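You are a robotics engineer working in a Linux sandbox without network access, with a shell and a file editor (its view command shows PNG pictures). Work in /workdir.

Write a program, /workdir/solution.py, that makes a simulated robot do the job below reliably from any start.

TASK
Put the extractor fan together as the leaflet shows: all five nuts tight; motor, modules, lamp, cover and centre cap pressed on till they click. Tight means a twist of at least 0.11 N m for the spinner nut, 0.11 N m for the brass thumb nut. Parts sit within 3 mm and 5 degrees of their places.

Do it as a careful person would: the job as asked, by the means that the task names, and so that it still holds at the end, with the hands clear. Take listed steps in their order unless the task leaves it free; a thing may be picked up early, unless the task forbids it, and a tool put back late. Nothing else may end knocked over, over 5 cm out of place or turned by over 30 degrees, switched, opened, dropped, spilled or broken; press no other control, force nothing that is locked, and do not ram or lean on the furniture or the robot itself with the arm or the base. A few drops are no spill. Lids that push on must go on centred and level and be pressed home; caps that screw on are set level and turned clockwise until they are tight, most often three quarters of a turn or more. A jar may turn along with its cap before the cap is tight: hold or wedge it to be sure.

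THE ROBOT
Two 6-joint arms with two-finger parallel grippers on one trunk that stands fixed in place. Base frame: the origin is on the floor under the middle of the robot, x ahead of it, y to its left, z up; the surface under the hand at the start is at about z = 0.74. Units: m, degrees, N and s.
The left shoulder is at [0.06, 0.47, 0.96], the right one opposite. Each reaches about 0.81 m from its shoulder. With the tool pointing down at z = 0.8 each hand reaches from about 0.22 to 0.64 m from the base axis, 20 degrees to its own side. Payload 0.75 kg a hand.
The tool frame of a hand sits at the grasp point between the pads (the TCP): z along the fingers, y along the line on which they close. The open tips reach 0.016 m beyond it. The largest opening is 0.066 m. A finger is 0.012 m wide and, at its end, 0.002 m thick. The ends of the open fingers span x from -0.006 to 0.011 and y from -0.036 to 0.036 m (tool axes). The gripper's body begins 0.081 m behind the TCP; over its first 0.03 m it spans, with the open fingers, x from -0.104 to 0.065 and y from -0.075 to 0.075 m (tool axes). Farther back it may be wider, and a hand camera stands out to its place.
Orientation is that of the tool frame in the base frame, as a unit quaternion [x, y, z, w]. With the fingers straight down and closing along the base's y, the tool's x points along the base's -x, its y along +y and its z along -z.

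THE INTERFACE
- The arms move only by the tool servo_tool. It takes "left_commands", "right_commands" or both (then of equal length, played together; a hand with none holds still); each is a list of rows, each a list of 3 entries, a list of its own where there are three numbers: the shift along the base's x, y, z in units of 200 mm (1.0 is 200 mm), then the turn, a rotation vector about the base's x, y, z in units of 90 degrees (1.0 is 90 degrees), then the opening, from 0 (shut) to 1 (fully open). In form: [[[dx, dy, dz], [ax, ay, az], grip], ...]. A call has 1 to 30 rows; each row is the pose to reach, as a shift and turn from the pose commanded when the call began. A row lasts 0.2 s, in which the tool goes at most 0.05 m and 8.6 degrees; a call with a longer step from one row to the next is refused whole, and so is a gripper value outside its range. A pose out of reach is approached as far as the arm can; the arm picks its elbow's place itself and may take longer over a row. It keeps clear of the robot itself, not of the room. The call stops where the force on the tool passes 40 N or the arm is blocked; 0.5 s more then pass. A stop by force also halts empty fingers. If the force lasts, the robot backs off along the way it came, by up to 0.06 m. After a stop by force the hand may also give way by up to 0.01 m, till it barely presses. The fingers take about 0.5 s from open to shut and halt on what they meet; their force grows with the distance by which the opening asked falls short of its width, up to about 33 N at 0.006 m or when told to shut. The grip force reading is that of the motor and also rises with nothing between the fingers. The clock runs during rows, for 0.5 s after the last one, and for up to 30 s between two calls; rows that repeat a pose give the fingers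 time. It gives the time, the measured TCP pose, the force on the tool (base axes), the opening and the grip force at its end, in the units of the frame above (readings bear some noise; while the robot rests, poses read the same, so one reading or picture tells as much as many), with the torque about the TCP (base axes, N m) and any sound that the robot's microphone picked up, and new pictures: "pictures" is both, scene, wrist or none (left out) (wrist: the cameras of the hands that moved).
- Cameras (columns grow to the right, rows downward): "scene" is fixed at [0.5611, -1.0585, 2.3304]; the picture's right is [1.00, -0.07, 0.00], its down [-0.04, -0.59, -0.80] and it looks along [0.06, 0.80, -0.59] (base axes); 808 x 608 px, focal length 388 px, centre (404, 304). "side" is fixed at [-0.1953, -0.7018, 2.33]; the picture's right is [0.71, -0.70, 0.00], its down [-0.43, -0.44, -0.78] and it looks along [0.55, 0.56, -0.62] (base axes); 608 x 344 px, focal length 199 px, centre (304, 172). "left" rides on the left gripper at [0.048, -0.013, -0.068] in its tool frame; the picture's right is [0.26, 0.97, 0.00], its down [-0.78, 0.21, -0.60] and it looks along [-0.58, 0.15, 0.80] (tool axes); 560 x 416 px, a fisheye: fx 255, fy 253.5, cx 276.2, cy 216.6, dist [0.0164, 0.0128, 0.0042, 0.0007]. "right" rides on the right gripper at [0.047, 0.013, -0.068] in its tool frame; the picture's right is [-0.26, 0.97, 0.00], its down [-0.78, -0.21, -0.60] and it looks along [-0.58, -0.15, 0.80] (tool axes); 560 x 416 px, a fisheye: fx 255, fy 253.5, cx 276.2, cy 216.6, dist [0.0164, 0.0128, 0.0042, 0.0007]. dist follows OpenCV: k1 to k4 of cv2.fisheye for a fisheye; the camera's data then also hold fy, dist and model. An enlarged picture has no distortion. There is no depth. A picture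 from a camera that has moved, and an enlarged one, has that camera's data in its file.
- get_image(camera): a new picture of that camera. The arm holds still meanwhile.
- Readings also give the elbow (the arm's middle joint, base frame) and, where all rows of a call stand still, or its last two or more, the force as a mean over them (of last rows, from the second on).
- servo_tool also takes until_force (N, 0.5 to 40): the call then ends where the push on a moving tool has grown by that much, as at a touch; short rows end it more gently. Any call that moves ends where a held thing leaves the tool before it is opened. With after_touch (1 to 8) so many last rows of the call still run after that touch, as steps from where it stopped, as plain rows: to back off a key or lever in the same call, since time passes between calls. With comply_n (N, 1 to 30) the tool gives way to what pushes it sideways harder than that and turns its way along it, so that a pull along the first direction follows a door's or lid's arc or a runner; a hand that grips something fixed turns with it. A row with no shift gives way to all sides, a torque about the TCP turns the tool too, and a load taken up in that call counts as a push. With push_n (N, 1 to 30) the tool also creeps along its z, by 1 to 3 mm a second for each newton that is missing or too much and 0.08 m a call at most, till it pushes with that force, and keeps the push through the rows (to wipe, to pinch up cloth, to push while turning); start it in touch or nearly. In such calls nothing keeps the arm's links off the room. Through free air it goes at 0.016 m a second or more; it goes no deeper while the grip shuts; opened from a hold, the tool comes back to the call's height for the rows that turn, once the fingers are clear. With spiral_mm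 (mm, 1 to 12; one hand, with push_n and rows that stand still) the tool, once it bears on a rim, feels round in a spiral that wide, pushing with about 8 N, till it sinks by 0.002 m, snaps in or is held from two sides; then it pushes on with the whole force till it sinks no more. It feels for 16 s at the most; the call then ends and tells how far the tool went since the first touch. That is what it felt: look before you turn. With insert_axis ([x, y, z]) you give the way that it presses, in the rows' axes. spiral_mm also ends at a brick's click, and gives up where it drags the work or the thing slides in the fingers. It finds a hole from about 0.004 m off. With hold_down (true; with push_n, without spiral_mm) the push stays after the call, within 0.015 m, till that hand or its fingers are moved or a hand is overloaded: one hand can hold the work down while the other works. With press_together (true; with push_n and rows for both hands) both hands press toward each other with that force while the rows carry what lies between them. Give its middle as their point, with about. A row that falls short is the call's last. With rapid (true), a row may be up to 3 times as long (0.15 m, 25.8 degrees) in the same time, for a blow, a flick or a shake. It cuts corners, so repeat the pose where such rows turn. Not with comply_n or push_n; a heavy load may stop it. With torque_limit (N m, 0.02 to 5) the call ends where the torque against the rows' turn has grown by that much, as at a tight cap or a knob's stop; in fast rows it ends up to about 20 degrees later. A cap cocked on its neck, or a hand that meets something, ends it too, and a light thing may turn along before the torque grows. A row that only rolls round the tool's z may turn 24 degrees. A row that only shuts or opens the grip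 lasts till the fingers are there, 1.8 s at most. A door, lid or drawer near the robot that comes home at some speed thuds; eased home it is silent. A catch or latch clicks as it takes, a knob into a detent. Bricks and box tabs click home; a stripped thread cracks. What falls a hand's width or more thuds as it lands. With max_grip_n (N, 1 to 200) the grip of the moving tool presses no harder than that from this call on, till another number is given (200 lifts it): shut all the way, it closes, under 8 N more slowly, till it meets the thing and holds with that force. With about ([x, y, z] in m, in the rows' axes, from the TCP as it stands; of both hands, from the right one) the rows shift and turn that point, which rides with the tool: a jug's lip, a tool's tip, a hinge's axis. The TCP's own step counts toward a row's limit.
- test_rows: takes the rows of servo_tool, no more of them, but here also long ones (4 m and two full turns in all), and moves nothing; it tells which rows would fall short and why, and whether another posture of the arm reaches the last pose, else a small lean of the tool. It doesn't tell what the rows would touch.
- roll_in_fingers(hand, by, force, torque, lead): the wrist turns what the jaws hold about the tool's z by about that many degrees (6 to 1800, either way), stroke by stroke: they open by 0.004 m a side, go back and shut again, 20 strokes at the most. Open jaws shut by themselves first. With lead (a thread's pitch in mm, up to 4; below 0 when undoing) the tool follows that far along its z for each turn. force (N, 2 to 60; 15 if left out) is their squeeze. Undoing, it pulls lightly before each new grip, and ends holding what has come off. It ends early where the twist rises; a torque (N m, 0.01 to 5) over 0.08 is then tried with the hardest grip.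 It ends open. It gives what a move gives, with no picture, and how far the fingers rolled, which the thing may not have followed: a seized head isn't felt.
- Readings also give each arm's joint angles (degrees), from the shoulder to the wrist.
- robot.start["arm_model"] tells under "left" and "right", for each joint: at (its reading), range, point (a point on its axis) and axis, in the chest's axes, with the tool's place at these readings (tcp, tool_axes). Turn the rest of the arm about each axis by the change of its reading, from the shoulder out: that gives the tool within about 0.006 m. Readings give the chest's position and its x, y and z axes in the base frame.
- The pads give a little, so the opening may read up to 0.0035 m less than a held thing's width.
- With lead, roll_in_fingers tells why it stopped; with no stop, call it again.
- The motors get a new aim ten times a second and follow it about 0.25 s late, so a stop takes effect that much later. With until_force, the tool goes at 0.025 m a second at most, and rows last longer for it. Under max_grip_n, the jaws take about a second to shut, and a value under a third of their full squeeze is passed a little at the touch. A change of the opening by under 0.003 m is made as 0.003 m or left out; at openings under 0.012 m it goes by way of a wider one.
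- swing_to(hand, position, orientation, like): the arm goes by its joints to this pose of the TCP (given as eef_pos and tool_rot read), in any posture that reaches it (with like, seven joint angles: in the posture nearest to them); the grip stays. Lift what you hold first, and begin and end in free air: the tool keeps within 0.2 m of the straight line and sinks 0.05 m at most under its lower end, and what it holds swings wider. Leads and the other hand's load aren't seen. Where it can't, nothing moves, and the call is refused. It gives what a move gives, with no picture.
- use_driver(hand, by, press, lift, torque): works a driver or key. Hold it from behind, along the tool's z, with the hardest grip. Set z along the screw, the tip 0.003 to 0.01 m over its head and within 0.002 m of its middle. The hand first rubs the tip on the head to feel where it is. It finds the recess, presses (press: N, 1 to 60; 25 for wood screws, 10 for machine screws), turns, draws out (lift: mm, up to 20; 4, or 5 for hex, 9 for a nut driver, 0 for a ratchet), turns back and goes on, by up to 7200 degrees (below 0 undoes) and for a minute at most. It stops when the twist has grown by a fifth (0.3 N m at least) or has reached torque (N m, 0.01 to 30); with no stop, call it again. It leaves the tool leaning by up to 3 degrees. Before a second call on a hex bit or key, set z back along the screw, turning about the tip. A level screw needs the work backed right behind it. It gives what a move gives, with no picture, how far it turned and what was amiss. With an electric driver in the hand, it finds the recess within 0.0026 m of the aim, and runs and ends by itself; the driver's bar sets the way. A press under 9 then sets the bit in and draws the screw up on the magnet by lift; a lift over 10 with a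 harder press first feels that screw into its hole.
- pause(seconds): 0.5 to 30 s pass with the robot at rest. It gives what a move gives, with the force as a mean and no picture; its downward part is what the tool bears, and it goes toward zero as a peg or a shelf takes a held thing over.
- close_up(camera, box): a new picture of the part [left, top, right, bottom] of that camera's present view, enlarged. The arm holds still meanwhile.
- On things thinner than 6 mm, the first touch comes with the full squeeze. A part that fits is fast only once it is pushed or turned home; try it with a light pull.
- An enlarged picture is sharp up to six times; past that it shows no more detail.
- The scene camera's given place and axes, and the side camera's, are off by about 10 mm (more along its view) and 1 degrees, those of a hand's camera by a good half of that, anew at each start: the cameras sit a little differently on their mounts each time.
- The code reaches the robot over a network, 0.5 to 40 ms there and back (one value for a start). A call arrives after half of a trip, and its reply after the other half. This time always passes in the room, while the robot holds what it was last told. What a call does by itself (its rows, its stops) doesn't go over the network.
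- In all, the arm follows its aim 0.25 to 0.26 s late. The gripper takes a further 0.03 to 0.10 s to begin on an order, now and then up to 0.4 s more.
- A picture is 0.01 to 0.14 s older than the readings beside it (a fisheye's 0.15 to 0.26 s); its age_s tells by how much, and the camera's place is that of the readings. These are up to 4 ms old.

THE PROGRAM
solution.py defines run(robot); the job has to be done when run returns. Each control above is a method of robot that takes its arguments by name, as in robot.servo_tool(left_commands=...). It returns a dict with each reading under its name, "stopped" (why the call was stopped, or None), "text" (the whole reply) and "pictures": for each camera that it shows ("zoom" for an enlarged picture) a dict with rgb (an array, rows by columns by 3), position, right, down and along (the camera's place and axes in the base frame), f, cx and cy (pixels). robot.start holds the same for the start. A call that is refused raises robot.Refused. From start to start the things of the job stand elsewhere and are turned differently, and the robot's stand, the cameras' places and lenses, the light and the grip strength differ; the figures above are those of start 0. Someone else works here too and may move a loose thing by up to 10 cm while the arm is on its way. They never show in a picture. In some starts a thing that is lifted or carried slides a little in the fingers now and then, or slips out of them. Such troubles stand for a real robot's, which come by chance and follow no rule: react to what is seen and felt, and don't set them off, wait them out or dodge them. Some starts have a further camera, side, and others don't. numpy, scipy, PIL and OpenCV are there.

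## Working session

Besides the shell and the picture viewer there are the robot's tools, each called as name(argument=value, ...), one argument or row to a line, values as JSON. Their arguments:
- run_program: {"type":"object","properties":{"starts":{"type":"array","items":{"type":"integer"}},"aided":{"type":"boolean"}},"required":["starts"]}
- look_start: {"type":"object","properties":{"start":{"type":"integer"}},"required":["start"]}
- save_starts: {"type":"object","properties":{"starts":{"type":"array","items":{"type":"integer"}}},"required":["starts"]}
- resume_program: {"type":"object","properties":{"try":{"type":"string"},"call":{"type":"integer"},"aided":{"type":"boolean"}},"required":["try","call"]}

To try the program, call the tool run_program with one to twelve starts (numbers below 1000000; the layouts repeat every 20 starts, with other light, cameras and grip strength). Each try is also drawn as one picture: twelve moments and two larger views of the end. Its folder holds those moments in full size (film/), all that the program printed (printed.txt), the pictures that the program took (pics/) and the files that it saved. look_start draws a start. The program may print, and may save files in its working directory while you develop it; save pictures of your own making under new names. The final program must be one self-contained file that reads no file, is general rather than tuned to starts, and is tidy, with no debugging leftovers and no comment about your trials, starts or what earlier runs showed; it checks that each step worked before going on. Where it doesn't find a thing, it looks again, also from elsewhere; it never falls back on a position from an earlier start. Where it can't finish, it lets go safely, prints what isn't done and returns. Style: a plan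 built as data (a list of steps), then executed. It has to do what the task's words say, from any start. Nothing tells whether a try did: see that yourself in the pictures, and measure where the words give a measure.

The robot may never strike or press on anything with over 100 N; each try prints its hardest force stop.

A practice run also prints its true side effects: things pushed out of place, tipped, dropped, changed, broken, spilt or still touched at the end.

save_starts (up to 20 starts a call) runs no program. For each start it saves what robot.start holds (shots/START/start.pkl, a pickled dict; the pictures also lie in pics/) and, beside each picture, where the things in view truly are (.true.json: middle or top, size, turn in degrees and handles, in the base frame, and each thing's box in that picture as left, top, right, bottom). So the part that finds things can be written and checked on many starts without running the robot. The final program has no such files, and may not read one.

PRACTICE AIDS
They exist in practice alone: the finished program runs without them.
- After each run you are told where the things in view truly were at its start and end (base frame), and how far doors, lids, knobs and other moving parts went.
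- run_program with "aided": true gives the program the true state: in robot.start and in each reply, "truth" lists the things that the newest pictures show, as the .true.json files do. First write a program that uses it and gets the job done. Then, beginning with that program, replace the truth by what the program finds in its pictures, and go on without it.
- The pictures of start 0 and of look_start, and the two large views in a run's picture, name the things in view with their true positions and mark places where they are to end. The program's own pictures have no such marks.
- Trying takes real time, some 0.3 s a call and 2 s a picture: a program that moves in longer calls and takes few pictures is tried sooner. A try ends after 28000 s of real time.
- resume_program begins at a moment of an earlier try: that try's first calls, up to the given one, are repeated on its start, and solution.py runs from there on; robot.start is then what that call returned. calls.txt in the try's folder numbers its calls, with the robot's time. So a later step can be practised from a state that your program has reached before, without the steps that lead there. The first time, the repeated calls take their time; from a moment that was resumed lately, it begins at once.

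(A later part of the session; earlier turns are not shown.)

```bash
cd /workdir; ls; ls src dev; wc -l src/*.py dev/*.py; cat src/s1_geometry.py src/s2_models.py
```

```text
__pycache__
dev
pics
runs
shots
solution.py
src
start0
t_list.py
dev:
__pycache__
a7.py
a8.py
a9.py
b.sh
cal0.pkl
cal0.py
e1.py
e10.py
e11.py
e12.py
e13.py
e14.py
e15.py
e16.py
e17.py
e18.py
e19.py
e2.py
e20.py
e21.py
e22.py
e23.py
e3.py
e4.py
e5.py
e6.py
e7.py
e8.py
e9.py
h.py
io_.py
kin.py
lib.py
m_f.py
m_g.py
m_h.py
m_p.py
m_q.py
m_r.py
m_s.py
mfit.py
mk.sh
mont.py
q.py
sv.py
t1.py
t2.py
x.py
xlib.py

src:
s1_geometry.py
s2_models.py
s2_parts.py
s3_vision.py
s4_arm.py
s5_motion.py
s6_hands.py
   110 src/s1_geometry.py
   279 src/s2_models.py
    33 src/s2_parts.py
   171 src/s3_vision.py
   183 src/s4_arm.py
   200 src/s5_motion.py
    76 src/s6_hands.py
    18 dev/a7.py
    33 dev/a8.py
     9 dev/a9.py
    12 dev/cal0.py
    11 dev/e1.py
    17 dev/e10.py
    16 dev/e11.py
    11 dev/e12.py
    11 dev/e13.py
    10 dev/e14.py
     4 dev/e15.py
     8 dev/e16.py
     5 dev/e17.py
     7 dev/e18.py
    13 dev/e19.py
    25 dev/e2.py
     7 dev/e20.py
     4 dev/e21.py
     4 dev/e22.py
    43 dev/e23.py
    23 dev/e3.py
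    16 dev/e4.py
    27 dev/e5.py
    31 dev/e6.py
     8 dev/e7.py
    37 dev/e8.py
     9 dev/e9.py
    19 dev/h.py
     9 dev/io_.py
    37 dev/kin.py
  1052 dev/lib.py
    18 dev/m_f.py
    40 dev/m_g.py
    28 dev/m_h.py
    52 dev/m_p.py
    22 dev/m_q.py
    75 dev/m_r.py
    26 dev/m_s.py
   146 dev/mfit.py
    12 dev/mont.py
    22 dev/q.py
    10 dev/sv.py
    26 dev/t1.py
    14 dev/t2.py
   189 dev/x.py
    61 dev/xlib.py
  3329 total
"""Puts the extractor fan together.

The hand cameras are calibrated on the fingers and on the housing. Every thing is found by
matching an edge model of it, is measured again in the fingers and against its place before it
goes in, and is checked there afterwards. Lengths are in mm, angles in radians, and a pose is a
4 x 4 matrix in the base frame unless said otherwise.
"""
from dataclasses import dataclass
from functools import lru_cache

import cv2
import numpy as np
from scipy.optimize import lsq_linear
from scipy.spatial.transform import Rotation

DEG = np.pi / 180
TABLE = 740.0
BOARD_THICKNESS = 9.0


class Trouble(Exception):
    """An action did not work out; it may be tried again."""


# ---------------------------------------------------------------------------------- geometry

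def move(x=0.0, y=0.0, z=0.0):
    """Translation; arrays give a stack of poses."""
    offset = np.stack(np.broadcast_arrays(x, y, z), -1)
    pose = np.tile(np.eye(4), offset.shape[:-1] + (1, 1))
    pose[..., :3, 3] = offset
    return pose


def turn(axis, angle):
    """Rotation about "x", "y" or "z"; an array gives a stack of poses."""
    i, j = {"x": (1, 2), "y": (2, 0), "z": (0, 1)}[axis]
    pose = np.tile(np.eye(4), np.shape(angle) + (1, 1))
    pose[..., i, i] = pose[..., j, j] = np.cos(angle)
    pose[..., j, i] = np.sin(angle)
    pose[..., i, j] = -np.sin(angle)
    return pose


def from_vector(vector):
    """Pose from a shift and a rotation vector."""
    vector = np.asarray(vector, float)
    pose = move(*np.moveaxis(vector[..., :3], -1, 0))
    pose[..., :3, :3] = Rotation.from_rotvec(vector[..., 3:]).as_matrix()
    return pose


def to_vector(pose):
    return np.concatenate([pose[..., :3, 3], Rotation.from_matrix(pose[..., :3, :3]).as_rotvec()], -1)


inverse = np.linalg.inv


def apply(pose, points):
    return points @ np.swapaxes(pose[..., :3, :3], -1, -2) + pose[..., None, :3, 3]


def unit(vector):
    vector = np.asarray(vector, float)
    return vector / np.maximum(np.linalg.norm(vector, axis=-1, keepdims=True), 1e-12)


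def length(vector):
    return np.linalg.norm(vector, axis=-1)


def lean(pose):
    """Angle between a pose's z axis and the vertical."""
    return np.arccos(np.clip(pose[..., 2, 2], -1, 1))


def heading(pose):
    return np.arctan2(pose[..., 1, 0] - pose[..., 0, 1], pose[..., 0, 0] + pose[..., 1, 1])


def levelled(pose):
    return move(*pose[:3, 3]) @ turn("z", heading(pose))


def wrapped(angle, period=2 * np.pi):
    return (angle + period / 2) % period - period / 2


def around(count, period=2 * np.pi):
    return np.arange(count) * period / count


def spread(low, high, step):
    """Evenly spaced values from low to high, both included, no farther apart than step."""
    return np.linspace(low, high, int(np.ceil(abs(high - low) / step)) + 1)


def lattice(*axes):
    return np.stack(np.meshgrid(*axes, indexing="ij"), -1).reshape(-1, len(axes))


def products(first, second):
    """Every pose of one stack times every pose of another."""
    return (first.reshape(-1, 1, 4, 4) @ second.reshape(1, -1, 4, 4)).reshape(-1, 4, 4)


DOWN = turn("y", np.pi)


# ------------------------------------------------------------------------------------ shapes

class Shape:
    """The edges that a thing shows, the solids that hide edges, and points all over its skin."""

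    FACES = ((0, 1, 3), (4, 5, 7), (0, 1, 5), (2, 3, 7), (0, 2, 6), (1, 3, 7))
    EDGES = [(i, i | bit) for bit in (1, 2, 4) for i in range(8) if not i & bit]

    def __init__(self, spacing):
        self.spacing = spacing
        self.edges = np.zeros((0, 6))       # point, direction
        self.flanks = np.zeros((0, 5))      # axis x and y, radius, height, slope
        self.planes = np.zeros((0, 6, 4))   # the six faces of each block
        self.tubes = np.zeros((0, 6))       # axis x and y, inner and outer radius, bottom, top
        self.skin = np.zeros((0, 3))

    def _stations(self, span, least):
        count = max(least, int(span / self.spacing))
        return (np.arange(count) + 0.5) / count

    def line(self, start, end):
        start, end = np.array(start, float), np.array(end, float)
        points = start + self._stations(length(end - start), 2)[:, None] * (end - start)
        self.edges = np.r_[self.edges, np.c_[points, np.tile(unit(end - start), (len(points), 1))]]

    def polygon(self, corners):
        for start, end in zip(corners, np.roll(corners, 1, 0)):
            self.line(start, end)

    def rectangle(self, x, y, width, depth, z):
        self.polygon(np.array([[-1, -1, 0], [1, -1, 0], [1, 1, 0], [-1, 1, 0]]) * [width / 2, depth / 2, 0] + [x, y, z])

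    def circle(self, radius, z, x=0.0, y=0.0):
        angle = 2 * np.pi * self._stations(2 * np.pi * radius, 12)
        cos, sin, zero = np.cos(angle), np.sin(angle), 0 * angle
        self.edges = np.r_[self.edges, np.c_[x + radius * cos, y + radius * sin, z + zero, -sin, cos, zero]]

    def flank(self, low, high, x=0.0, y=0.0):
        """The side of a cylinder or cone between two (radius, height) pairs."""
        span = np.subtract(high, low, dtype=float)
        profile = low + self._stations(1.5 * length(span), 2)[:, None] * span
        one = np.ones(len(profile))
        self.flanks = np.r_[self.flanks, np.c_[x * one, y * one, profile, span[0] / span[1] * one]]

    def tube(self, inner, outer, bottom, top, x=0.0, y=0.0):
        """A solid ring, or a solid cylinder if inner is 0."""
        self.tubes = np.r_[self.tubes, [[x, y, inner, outer, bottom, top]]]
        profile = np.r_[lattice(spread(inner, outer, 1.8), [bottom, top]), lattice([outer], spread(bottom, top, 1.8))]
        angle = around(int(3.5 * outer) + 4)
        radius, z = profile[:, :1], profile[:, 1:] + 0 * angle
        points = np.stack([x + radius * np.cos(angle), y + radius * np.sin(angle), z], -1)
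        self.skin = np.r_[self.skin, points.reshape(-1, 3)]

    def block(self, corners, edged=False):
        """A convex solid with eight corners in the order that lattice gives them."""
        corners = np.asarray(corners, float)
        a, b, c = (corners[list(index)] for index in zip(*self.FACES))
        normal = unit(np.cross(b - a, c - a))
        normal *= np.sign(((a - corners.mean(0)) * normal).sum(1))[:, None]
        self.planes = np.r_[self.planes, [np.c_[normal, -(normal * a).sum(1)]]]
        cube = corners.reshape(2, 2, 2, 3)
        steps = [spread(0, 1, self.spacing / max(length(np.diff(cube, axis=k)).max(), 1e-3)) for k in range(3)]
        shares = np.concatenate([lattice(*[[0, 1] if k == face else steps[k] for k in range(3)]) for face in range(3)])
        weights = np.prod(np.abs(1 - lattice([0, 1], [0, 1], [0, 1]) - shares[:, None]), axis=2)
        self.skin = np.r_[self.skin, weights @ corners]
        for i, j in self.EDGES if edged else ():
            self.line(corners[i], corners[j])

    def box(self, x, y, z, edged=False):
        self.block(lattice(x, y, z), edged)

    def lathe(self, profile, bore=0.0, x=0.0, y=0.0):
        """A turned body whose outer corners are the (radius, height) pairs, from the bottom up."""
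        for radius, z in profile:
            self.circle(radius, z, x, y)
        for low, high in zip(profile, profile[1:]):
            if high[1] > low[1]:
                self.tube(bore, min(low[0], high[0]), low[1] - 0.3, high[1] + 0.3, x, y)
            if high[1] - low[1] > 2.1:
                self.flank(low, high, x, y)

    def add(self, other, pose, edged):
        """Takes in another shape that stands upright at a pose; unless edged, it only hides things."""
        def shifted(rows, heights):
            rows = rows.copy()
            rows[:, :2] = rows[:, :2] @ pose[:2, :2].T + pose[:2, 3]
            rows[:, heights] += pose[2, 3]
            return rows

        self.planes = np.r_[self.planes, other.planes @ inverse(pose)]
        self.tubes = np.r_[self.tubes, shifted(other.tubes, [4, 5])]
        self.skin = np.r_[self.skin, apply(pose, other.skin)]
        if edged:
            self.edges = np.r_[self.edges, np.c_[apply(pose, other.edges[:, :3]), other.edges[:, 3:] @ pose[:3, :3].T]]
            self.flanks = np.r_[self.flanks, shifted(other.flanks, [3])]

    def outline(self, eye):
        """Points and directions of all edges, with the flanks as they show from eye."""
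        x, y, radius, z, slope = self.flanks.T
        cosine = (radius + slope * (eye[2] - z)) / np.maximum(np.hypot(eye[0] - x, eye[1] - y), 1e-6)
        found = [self.edges]
        for side in (-1, 1):
            angle = np.arctan2(eye[1] - y, eye[0] - x) + side * np.arccos(np.clip(cosine, -1, 1))
            cos, sin = np.cos(angle), np.sin(angle)
            rows = np.c_[x + radius * cos, y + radius * sin, z, unit(np.c_[slope * cos, slope * sin, 1 + 0 * z])]
            found.append(rows[np.abs(cosine) < 1])
        return np.concatenate(found)

    def hides(self, points, eye, slack=0.35):
        """Which points cannot be seen from eye; the solids count as thinner by slack."""
        ray = eye - points + 1e-7
        hidden = np.zeros(len(points), bool)
        if len(self.planes):
            normals, offsets = self.planes[..., :3].reshape(-1, 3).T, self.planes[..., 3].ravel()
            rate = (ray @ normals).reshape(len(points), len(self.planes), 6)
            crossing = -(points @ normals + offsets + slack).reshape(rate.shape) / rate
            enter = np.where(rate < 0, crossing, 0).max(2)
            hidden |= (np.maximum(enter, 0) < np.minimum(np.where(rate > 0, crossing, 1).min(2), 1)).any(1)
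        if len(self.tubes):
            x, y, inner, outer, bottom, top = self.tubes.T
            dx, dy, dz = ray.T[..., None]
            px, py, pz = points[:, :1] - x, points[:, 1:2] - y, points[:, 2:]
            square = dx * dx + dy * dy
            nearest = -(px * dx + py * dy) / square
            miss = nearest ** 2 - (px * px + py * py) / square
            outside = np.sqrt(np.maximum(miss + (outer - slack) ** 2 / square, 0))
            inside = np.sqrt(np.maximum(miss + (inner + slack) ** 2 * (inner > 0) / square, 0))
            low, high = (bottom + slack - pz) / dz, (top - slack - pz) / dz
            enter = np.maximum(np.maximum(np.minimum(low, high), nearest - outside), 0)
            leave = np.minimum(np.minimum(np.maximum(low, high), nearest + outside), 1)
            hidden |= ((enter < leave) & ((enter < nearest - inside) | (leave > nearest + inside))).any(1)
        return hidden


DUCT_X = -30.0
SOCKET_X = 76.0
PLATE_TOP = 10.0
DUCT_TOP = 64.0
STUDS = [(DUCT_X + x, y) for x in (-58.0, 58.0) for y in (-58.0, 58.0)]


def housing_shape():
    shape = Shape(2.5)
    shape.box((-108, 108), (-80, 80), (0, PLATE_TOP), edged=True)
    shape.lathe([(53.4, PLATE_TOP), (53.4, DUCT_TOP)], 49.9, DUCT_X)
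    shape.circle(49.9, DUCT_TOP, DUCT_X)
    for x, y, inner, outer, top in ((DUCT_X, 0, 20.3, 23.8, 19.7), (SOCKET_X, -58, 7.3, 10.6, 17.3)):
        shape.tube(inner, outer, PLATE_TOP, top, x, y)
        shape.flank((outer, PLATE_TOP), (outer, top), x, y)
        for radius, z in ((inner, top), (outer, top), (inner, PLATE_TOP)):
            shape.circle(radius, z, x, y)
    shape.circle(10.6, PLATE_TOP, SOCKET_X, -58)
    for x, y in STUDS:
        shape.lathe([(6.95, PLATE_TOP), (6.95, DUCT_TOP), (2.5, DUCT_TOP), (2.5, 77.5)], 0, x, y)
    top = 17.7
    for z in (PLATE_TOP, top):
        for y, width, depth in ((20, 34.6, 91.8), (42, 23.4, 35.3), (-8, 23.4, 23.4)):
            shape.rectangle(SOCKET_X, y, width, depth, z)
    for y in ((-25.9, -19.7), (3.7, 24.35), (59.65, 65.9)):
        shape.box((SOCKET_X - 17.3, SOCKET_X + 17.3), y, (PLATE_TOP - 1, top))
    for x in ((-17.3, -11.7), (11.7, 17.3)):
        shape.box(np.add(x, SOCKET_X), (-25.9, 65.9), (PLATE_TOP - 1, top))
    return shape


def turned_shape(profile, bore=0.0, rims=()):
    shape = Shape(1.2)
    shape.lathe(profile, bore)
    for radius, z in rims:
        shape.circle(radius, z)
    return shape


def spinner_shape():
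    shape = turned_shape([(12, 0.3), (12, 10.8)])
    dome = [(12, 10.8), (11.3, 12.9), (10, 14.8), (8.3, 16.2), (6.3, 17.2), (3, 17.9)]
    for low, high in zip(dome, dome[1:]):
        shape.tube(0, high[0], low[1] - 0.3, high[1])
        shape.flank(low, high)
    return shape


def module_shape(depth):
    shape = Shape(1.5)
    shape.box((-10.9, 10.9), (-depth / 2, depth / 2), (0.1, 27.8), edged=True)
    shape.tube(0, 5, 27, 29.6)
    shape.circle(5, 29.6)
    return shape


def cover_shape():
    shape = Shape(2.0)
    shape.box((-21, 21), (-49.5, 49.5), (0, 35.7), edged=True)
    return shape


def impeller_shape():
    shape = turned_shape([(17, 0), (17, 24)], 3.35, [(3.35, 24), (3.35, 0)])
    for angle in around(5):
        blade = turn("z", angle) @ move(z=9.2) @ turn("x", 23.5 * DEG)
        for side in (-1, 1):
            shape.line(*apply(blade, np.array([[17, 7.4 * side, 0], [38, 13.3 * side, 0]])))
        shape.line(*apply(blade, np.array([[44.1, -8, 0], [44.1, 8, 0]])))
        corners = np.r_[lattice([15], [-6.5, 6.5], [-2, 0]), lattice([44], [-13, 13], [-2, 0])]
        shape.block(apply(blade, corners))
    return shape


def grille_shape():
    shape = Shape(2.0)
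    shape.lathe([(21.05, 3.5), (21.05, 22.8)], 15.9)
    shape.tube(15.9, 56.6, 0, 3)
    for radius, z in ((15.9, 22.3), (32, 3.5), (42.65, 3.5), (53, 3.5), (56.65, 3.5)):
        shape.circle(radius, z)
    for angle in around(4) + np.pi / 4:
        x, y, _ = apply(turn("z", angle), np.array([[82.0, 0, 0]]))[0]
        shape.tube(3.1, 9, 0, 4, x, y)
        for radius, z in ((9, 4), (3.1, 4), (9, 0)):
            shape.circle(radius, z, x, y)
        shape.block(apply(turn("z", angle), lattice([55, 75], [-5, 5], [0, 4])))
        for side in (-5, 5):
            shape.line(*apply(turn("z", angle), np.array([[58, side, 4], [73, side, 4]])))
    return shape


def board_shape():
    shape = Shape(4.0)
    shape.box((-135, 135), (-150, 150), (0, BOARD_THICKNESS), edged=True)
    shape.rectangle(0, 0, 264, 294, BOARD_THICKNESS)
    return shape


def leaflet_shape():
    shape = Shape(5.0)
    shape.block(np.r_[lattice([-96, 96], [-210, 210], [0]), lattice([57, 60], [-210, 210], [265])])
    shape.polygon(np.array([[-96, -210, 0], [-96, 210, 0], [57, 210, 265], [57, -210, 265]]))
    return shape


def unknown_shape():
    """Room for whatever stands on the table before it has been seen."""
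    shape = Shape(8.0)
    shape.box((230, 600), (-650, 650), (0, 80))
    shape.block(np.r_[lattice([560, 820], [-350, 450], [0]), lattice([690, 820], [-350, 450], [270])])
    return shape


FINGERTIP = 16.0


def finger_wedge(opening, side):
    tip = lattice([FINGERTIP], [-1.4, 8.0], [0, 1.65])
    root = lattice([-25], [-15.8, 16.7], [4.1, 18.7])
    return (np.r_[tip, root][:, [1, 2, 0]] + [0, opening / 2, 0]) * [1, side, 1]


@lru_cache(maxsize=None)
def fingers_shape(opening):
    """Both fingers in the tool frame."""
    shape = Shape(2.0)
    for side in (-1, 1):
        wedge = finger_wedge(opening, side)
        shape.block(wedge)
        for i, j in Shape.EDGES:
            if i < 4:
                shape.line(wedge[i], wedge[j])
        rows = [wedge[4:]] + [lattice([-width, width], side * (opening / 2 + np.array([4, 36])), [z])
                              for width, z in ((20, -42), (22, -81))]
        for near, far in zip(rows, rows[1:]):
            shape.block(np.r_[near, far])
    return shape


HOUSING = housing_shape()
BOARD = board_shape()
LEAFLET = leaflet_shape()
UNKNOWN = unknown_shape()
```

```bash
cd /workdir; cat src/s2_parts.py src/s3_vision.py
```

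```text
@dataclass(eq=False)
class Kind:
    """One sort of part. Its frame has z up and the origin under its middle when it is the right way up."""
    name: str
    shape: Shape
    symmetry: int       # how many headings look alike; 0 for a round part
    widths: tuple       # across x and across y, where the fingers may hold it
    tips: float         # height of the fingertips on it

    def __post_init__(self):
        skin = self.shape.skin
        self.height = skin[:, 2].max()
        self.radius = length(skin[:, :2]).max()
        self.hull = skin[np.unique(np.round(skin / max(3, self.radius / 8)), axis=0, return_index=True)[1]]
        self.spins = turn("z", around(self.symmetry or 24))

    def middle(self, pose):
        return (pose @ move(z=min(self.height, 30) / 2))[..., :3, 3]


MOTOR = Kind("motor", turned_shape([(20, 1.5), (20, 16), (20, 24), (20, 28.5), (18.5, 30), (6, 30), (6, 31), (3, 31),
                                    (3, 62), (2, 63)]), 0, (40, 40), 15)
IMPELLER = Kind("impeller", impeller_shape(), 5, (34, 34), 14.5)
SPINNER = Kind("spinner nut", spinner_shape(), 0, (24, 24), 2.5)
LAMP = Kind("lamp", turned_shape([(7, 0.3), (7, 12), (7, 22), (5, 24)]), 0, (14, 14), 11)
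SENSOR = Kind("humidity sensor", module_shape(21.8), 4, (22, 22), 13)
TIMER = Kind("timer", module_shape(33.8), 2, (22, 34), 13)
COVER = Kind("terminal cover", cover_shape(), 2, (42, None), 20)
GRILLE = Kind("grille", grille_shape(), 4, (42, 42), 9)
NUT = Kind("thumb nut", turned_shape([(10, 0.55), (10, 11.45), (9.45, 12)], 2.95, [(2.95, 12), (4, 0)]), 0, (20, 20), 2.5)
CAP = Kind("centre cap", turned_shape([(14, 0), (14, 5.4), (21, 5.6), (21, 12), (19, 14)]), 0, (42, 42), 4)


# ------------------------------------------------------------------------------------ vision

class View:
    """An enlarged picture of a hand camera, with the camera's pose and what blocks its sight."""

    def __init__(self, picture, pose, screens):
        self.focal = float(picture["f"])
        self.centre = np.array([picture["cx"], picture["cy"]]) - 0.5
        self.rgb = np.ascontiguousarray(picture["rgb"][..., :3])
        self.size = np.array(self.rgb.shape[1::-1])
        self.lab = cv2.GaussianBlur(cv2.cvtColor(self.rgb.astype(np.float32) / 255, cv2.COLOR_RGB2Lab), (0, 0), 0.9)
        self.pose = pose
        self.screens = screens
        self._fields = {}

    def pixels(self, points):
        """Pixels of points given in the camera's frame."""
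        return self.centre + self.focal * points[..., :2] / np.maximum(points[..., 2:], 1.0)

    def project(self, points):
        return self.pixels(apply(inverse(self.pose), points))

    def cast(self, pixels, height):
        """Where the rays through pixels reach a height."""
        rays = np.c_[(pixels - self.centre) / self.focal, np.ones(len(pixels))] @ self.pose[:3, :3].T
        return self.pose[:3, 3] + rays * ((height - self.pose[2, 3]) / np.minimum(rays[:, 2], -0.05))[:, None]

    def shows(self, points):
        """Which points lie in the picture and behind none of its screens."""
        pixels = self.project(points)
        seen = ((pixels > 3) & (pixels < self.size - 4)).all(1)
        for shape, pose in self.screens:
            local = inverse(pose)
            seen[seen] = ~shape.hides(apply(local, points[seen]), (local @ self.pose)[:3, 3], slack=-0.5)
        return seen

    def edges(self, shape, pose, screened=True):
        """The edge points of a shape that can be seen: in its own frame, as pixels, and their normals."""
        relative = inverse(self.pose) @ pose
        eye = inverse(relative)[:3, 3]
        outline = shape.outline(eye)
        outline = outline[~shape.hides(outline[:, :3], eye)]
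        if screened:
            outline = outline[self.shows(apply(pose, outline[:, :3]))]
        pixels = self.pixels(apply(relative, outline[:, :3]))
        along = unit(self.pixels(apply(relative, outline[:, :3] + 0.05 * outline[:, 3:])) - pixels)
        return outline[:, :3], pixels, along[:, ::-1] * [-1, 1]

    def seek(self, pixels, normals, reach):
        """Distance along each normal to the likeliest edge in the picture, and its strength from 0 to 1."""
        step = max(0.5, reach / 16)
        offsets = np.arange(-np.ceil(reach / step) - 2, np.ceil(reach / step) + 3) * step
        profile = 0
        for aside in (-2, -1, 0, 1, 2):
            at = (pixels + aside * normals[:, ::-1] * [1, -1])[:, None] + offsets[:, None] * normals[:, None]
            profile += cv2.remap(self.lab, at.astype(np.float32), None, cv2.INTER_LINEAR, borderMode=cv2.BORDER_REPLICATE)
        slope = length(profile[:, 2:] - profile[:, :-2]) / 5
        before, middle, after = slope[:, :-2], slope[:, 1:-1], slope[:, 2:]
        strength = ((middle >= before) & (middle > after) & (middle > 0.5)) * (middle / (middle + 2)) ** 2
        best = (np.arange(len(pixels)), (strength * np.exp(-1.4 * (offsets[2:-2] / reach) ** 2)).argmax(1))
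        peak = (before - after)[best] / np.minimum(2 * (before + after - 2 * middle)[best], -1e-6)
        return offsets[2:-2][best[1]] + step * np.clip(peak, -0.5, 0.5), strength[best]

    def field(self, level):
        """Edge directions as doubled-angle vectors, on a grid 2 ** level times coarser and with an empty rim."""
        if level not in self._fields:
            lab = self.lab
            for _ in range(level):
                lab = cv2.pyrDown(lab)
            gx, gy = cv2.Sobel(lab, cv2.CV_32F, 1, 0) / 8, cv2.Sobel(lab, cv2.CV_32F, 0, 1) / 8
            field = np.dstack([(gx * gx - gy * gy).sum(2), 2 * (gx * gy).sum(2)])
            field = cv2.GaussianBlur(field / (length(field)[..., None] + 4), (0, 0), 1.0)
            field[[0, -1]] = field[:, [0, -1]] = 0
            self._fields[level] = field
        return self._fields[level]

    def scale(self, point):
        """Pixels per mm at a point."""
        return self.focal / max((inverse(self.pose) @ np.r_[point, 1])[2], 20.0)


@dataclass
class Match:
    """A fitted pose, the share of its edges that the pictures show, and how sharply they fix it."""
    pose: np.ndarray
    score: float
    information: np.ndarray


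def sweep(view, shape, poses, offsets, step, keep, samples=90, peaks=1, screened=False):
    """The best few of all poses, each shifted by all offsets (step apart), by a rough comparison of edges."""
    level = int(np.clip(round(np.log2(step * view.scale(poses[0][:3, 3]) / 1.7)), 0, 4))
    field = view.field(level)
    height, width = field.shape[:2]
    field = field.reshape(-1, 2)
    to_camera = inverse(view.pose)
    shifts = (offsets @ to_camera[:3, :3].T).astype(np.float32)
    focal, (cx, cy) = np.float32(view.focal / 2 ** level), (view.centre / 2 ** level + 0.5).astype(np.float32)
    found = []
    for pose in poses:
        points, _, normals = view.edges(shape, pose, screened)
        if len(points) < 6:
            continue
        some = spread(0, len(points) - 1, max(1, len(points) / samples)).astype(int)
        x, y, z = apply(to_camera @ pose, points[some]).astype(np.float32).T[:, None] + shifts.T[..., None]
        zoom = focal / np.maximum(z, 20)
        cells = np.clip(y * zoom + cy, 0, height - 1).astype(np.int32) * width
        cells += np.clip(x * zoom + cx, 0, width - 1).astype(np.int32)
        nx, ny = normals[some].T
        wanted = np.c_[nx * nx - ny * ny, 2 * nx * ny].astype(np.float32).ravel()
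        scores = field.take(cells, 0).reshape(len(shifts), -1) @ wanted / len(some)
        for _ in range(peaks):
            best = offsets[scores.argmax()]
            found.append((scores.max(), move(*best) @ pose))
            scores[length(offsets - best) < 2.3 * step] = -1
    return [pose for _, pose in sorted(found, key=lambda entry: -entry[0])[:keep]] or [poses[0]]


def fit(views, shape, pose, reach, prior=None):
    """Pulls a shape onto the edges within reach (mm). A prior is a pose and six spreads in its frame."""
    damping = np.diag([0.02] * 3 + [10.0] * 3)
    widest = max(view.scale(pose[:3, 3]) for view in views) * reach
    ranges = [widest * 0.7 ** k for k in range(20) if widest * 0.7 ** k > 2.5] + [2.5, 2.0]
    for pixels_off in ranges:
        rows = []
        for view in views:
            points, pixels, normals = view.edges(shape, pose)
            if len(points) < 6:
                continue
            offset, strength = view.seek(pixels, normals, pixels_off)
            relative = inverse(view.pose) @ pose
            depth = apply(relative, points)[:, 2:]
            slope = np.c_[view.focal * normals, -((pixels - view.centre) * normals).sum(1)] / depth @ relative[:3, :3]
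            rows.append(np.c_[slope, np.cross(points, slope), offset, strength])
        if not rows:
            return Match(pose, 0.0, damping)
        rows = np.concatenate(rows)
        jacobian, offset, strength = rows[:, :6], rows[:, 6], rows[:, 7]
        stiffness, pull = np.zeros((6, 6)), np.zeros(6)
        if prior is not None:
            stiffness = np.diag(1 / np.square(prior[1]))
            pull = stiffness @ to_vector(inverse(pose) @ prior[0])
        change = np.zeros(6)
        for _ in range(4):
            weight = strength / (1 + ((offset - jacobian @ change) / (0.28 * pixels_off)) ** 2)
            information = jacobian.T @ (jacobian * weight[:, None])
            change = np.linalg.solve(information + stiffness + damping, jacobian.T @ (weight * offset) + pull)
        pose = pose @ from_vector(change)
    agreement = np.sqrt(strength) * np.exp(-0.5 * (offset - jacobian @ change) ** 2)
    return Match(pose, agreement.sum() / max(len(agreement), 30), information)


def best_fit(views, shape, poses, reach, prior=None):
    return max((fit(views, shape, pose, reach, prior) for pose in poses), key=lambda match: match.score)


def jiggle(views, shape, match, distance, enough, prior=None):
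    """Shakes a poor match out of a fit to the wrong edges."""
    for offset in np.r_[np.eye(3), -np.eye(3)] * distance:
        if match.score < enough:
            match = max(match, fit(views, shape, move(*offset) @ match.pose, distance, prior), key=lambda m: m.score)
    return match


def disc(radius, step, heights=(0.0,)):
    """Offsets that fill a level circle."""
    side = np.arange(-(radius // step), radius // step + 1) * step
    offsets = lattice(side, side, heights)
    return offsets[length(offsets[:, :2]) <= radius + 1e-6]
```

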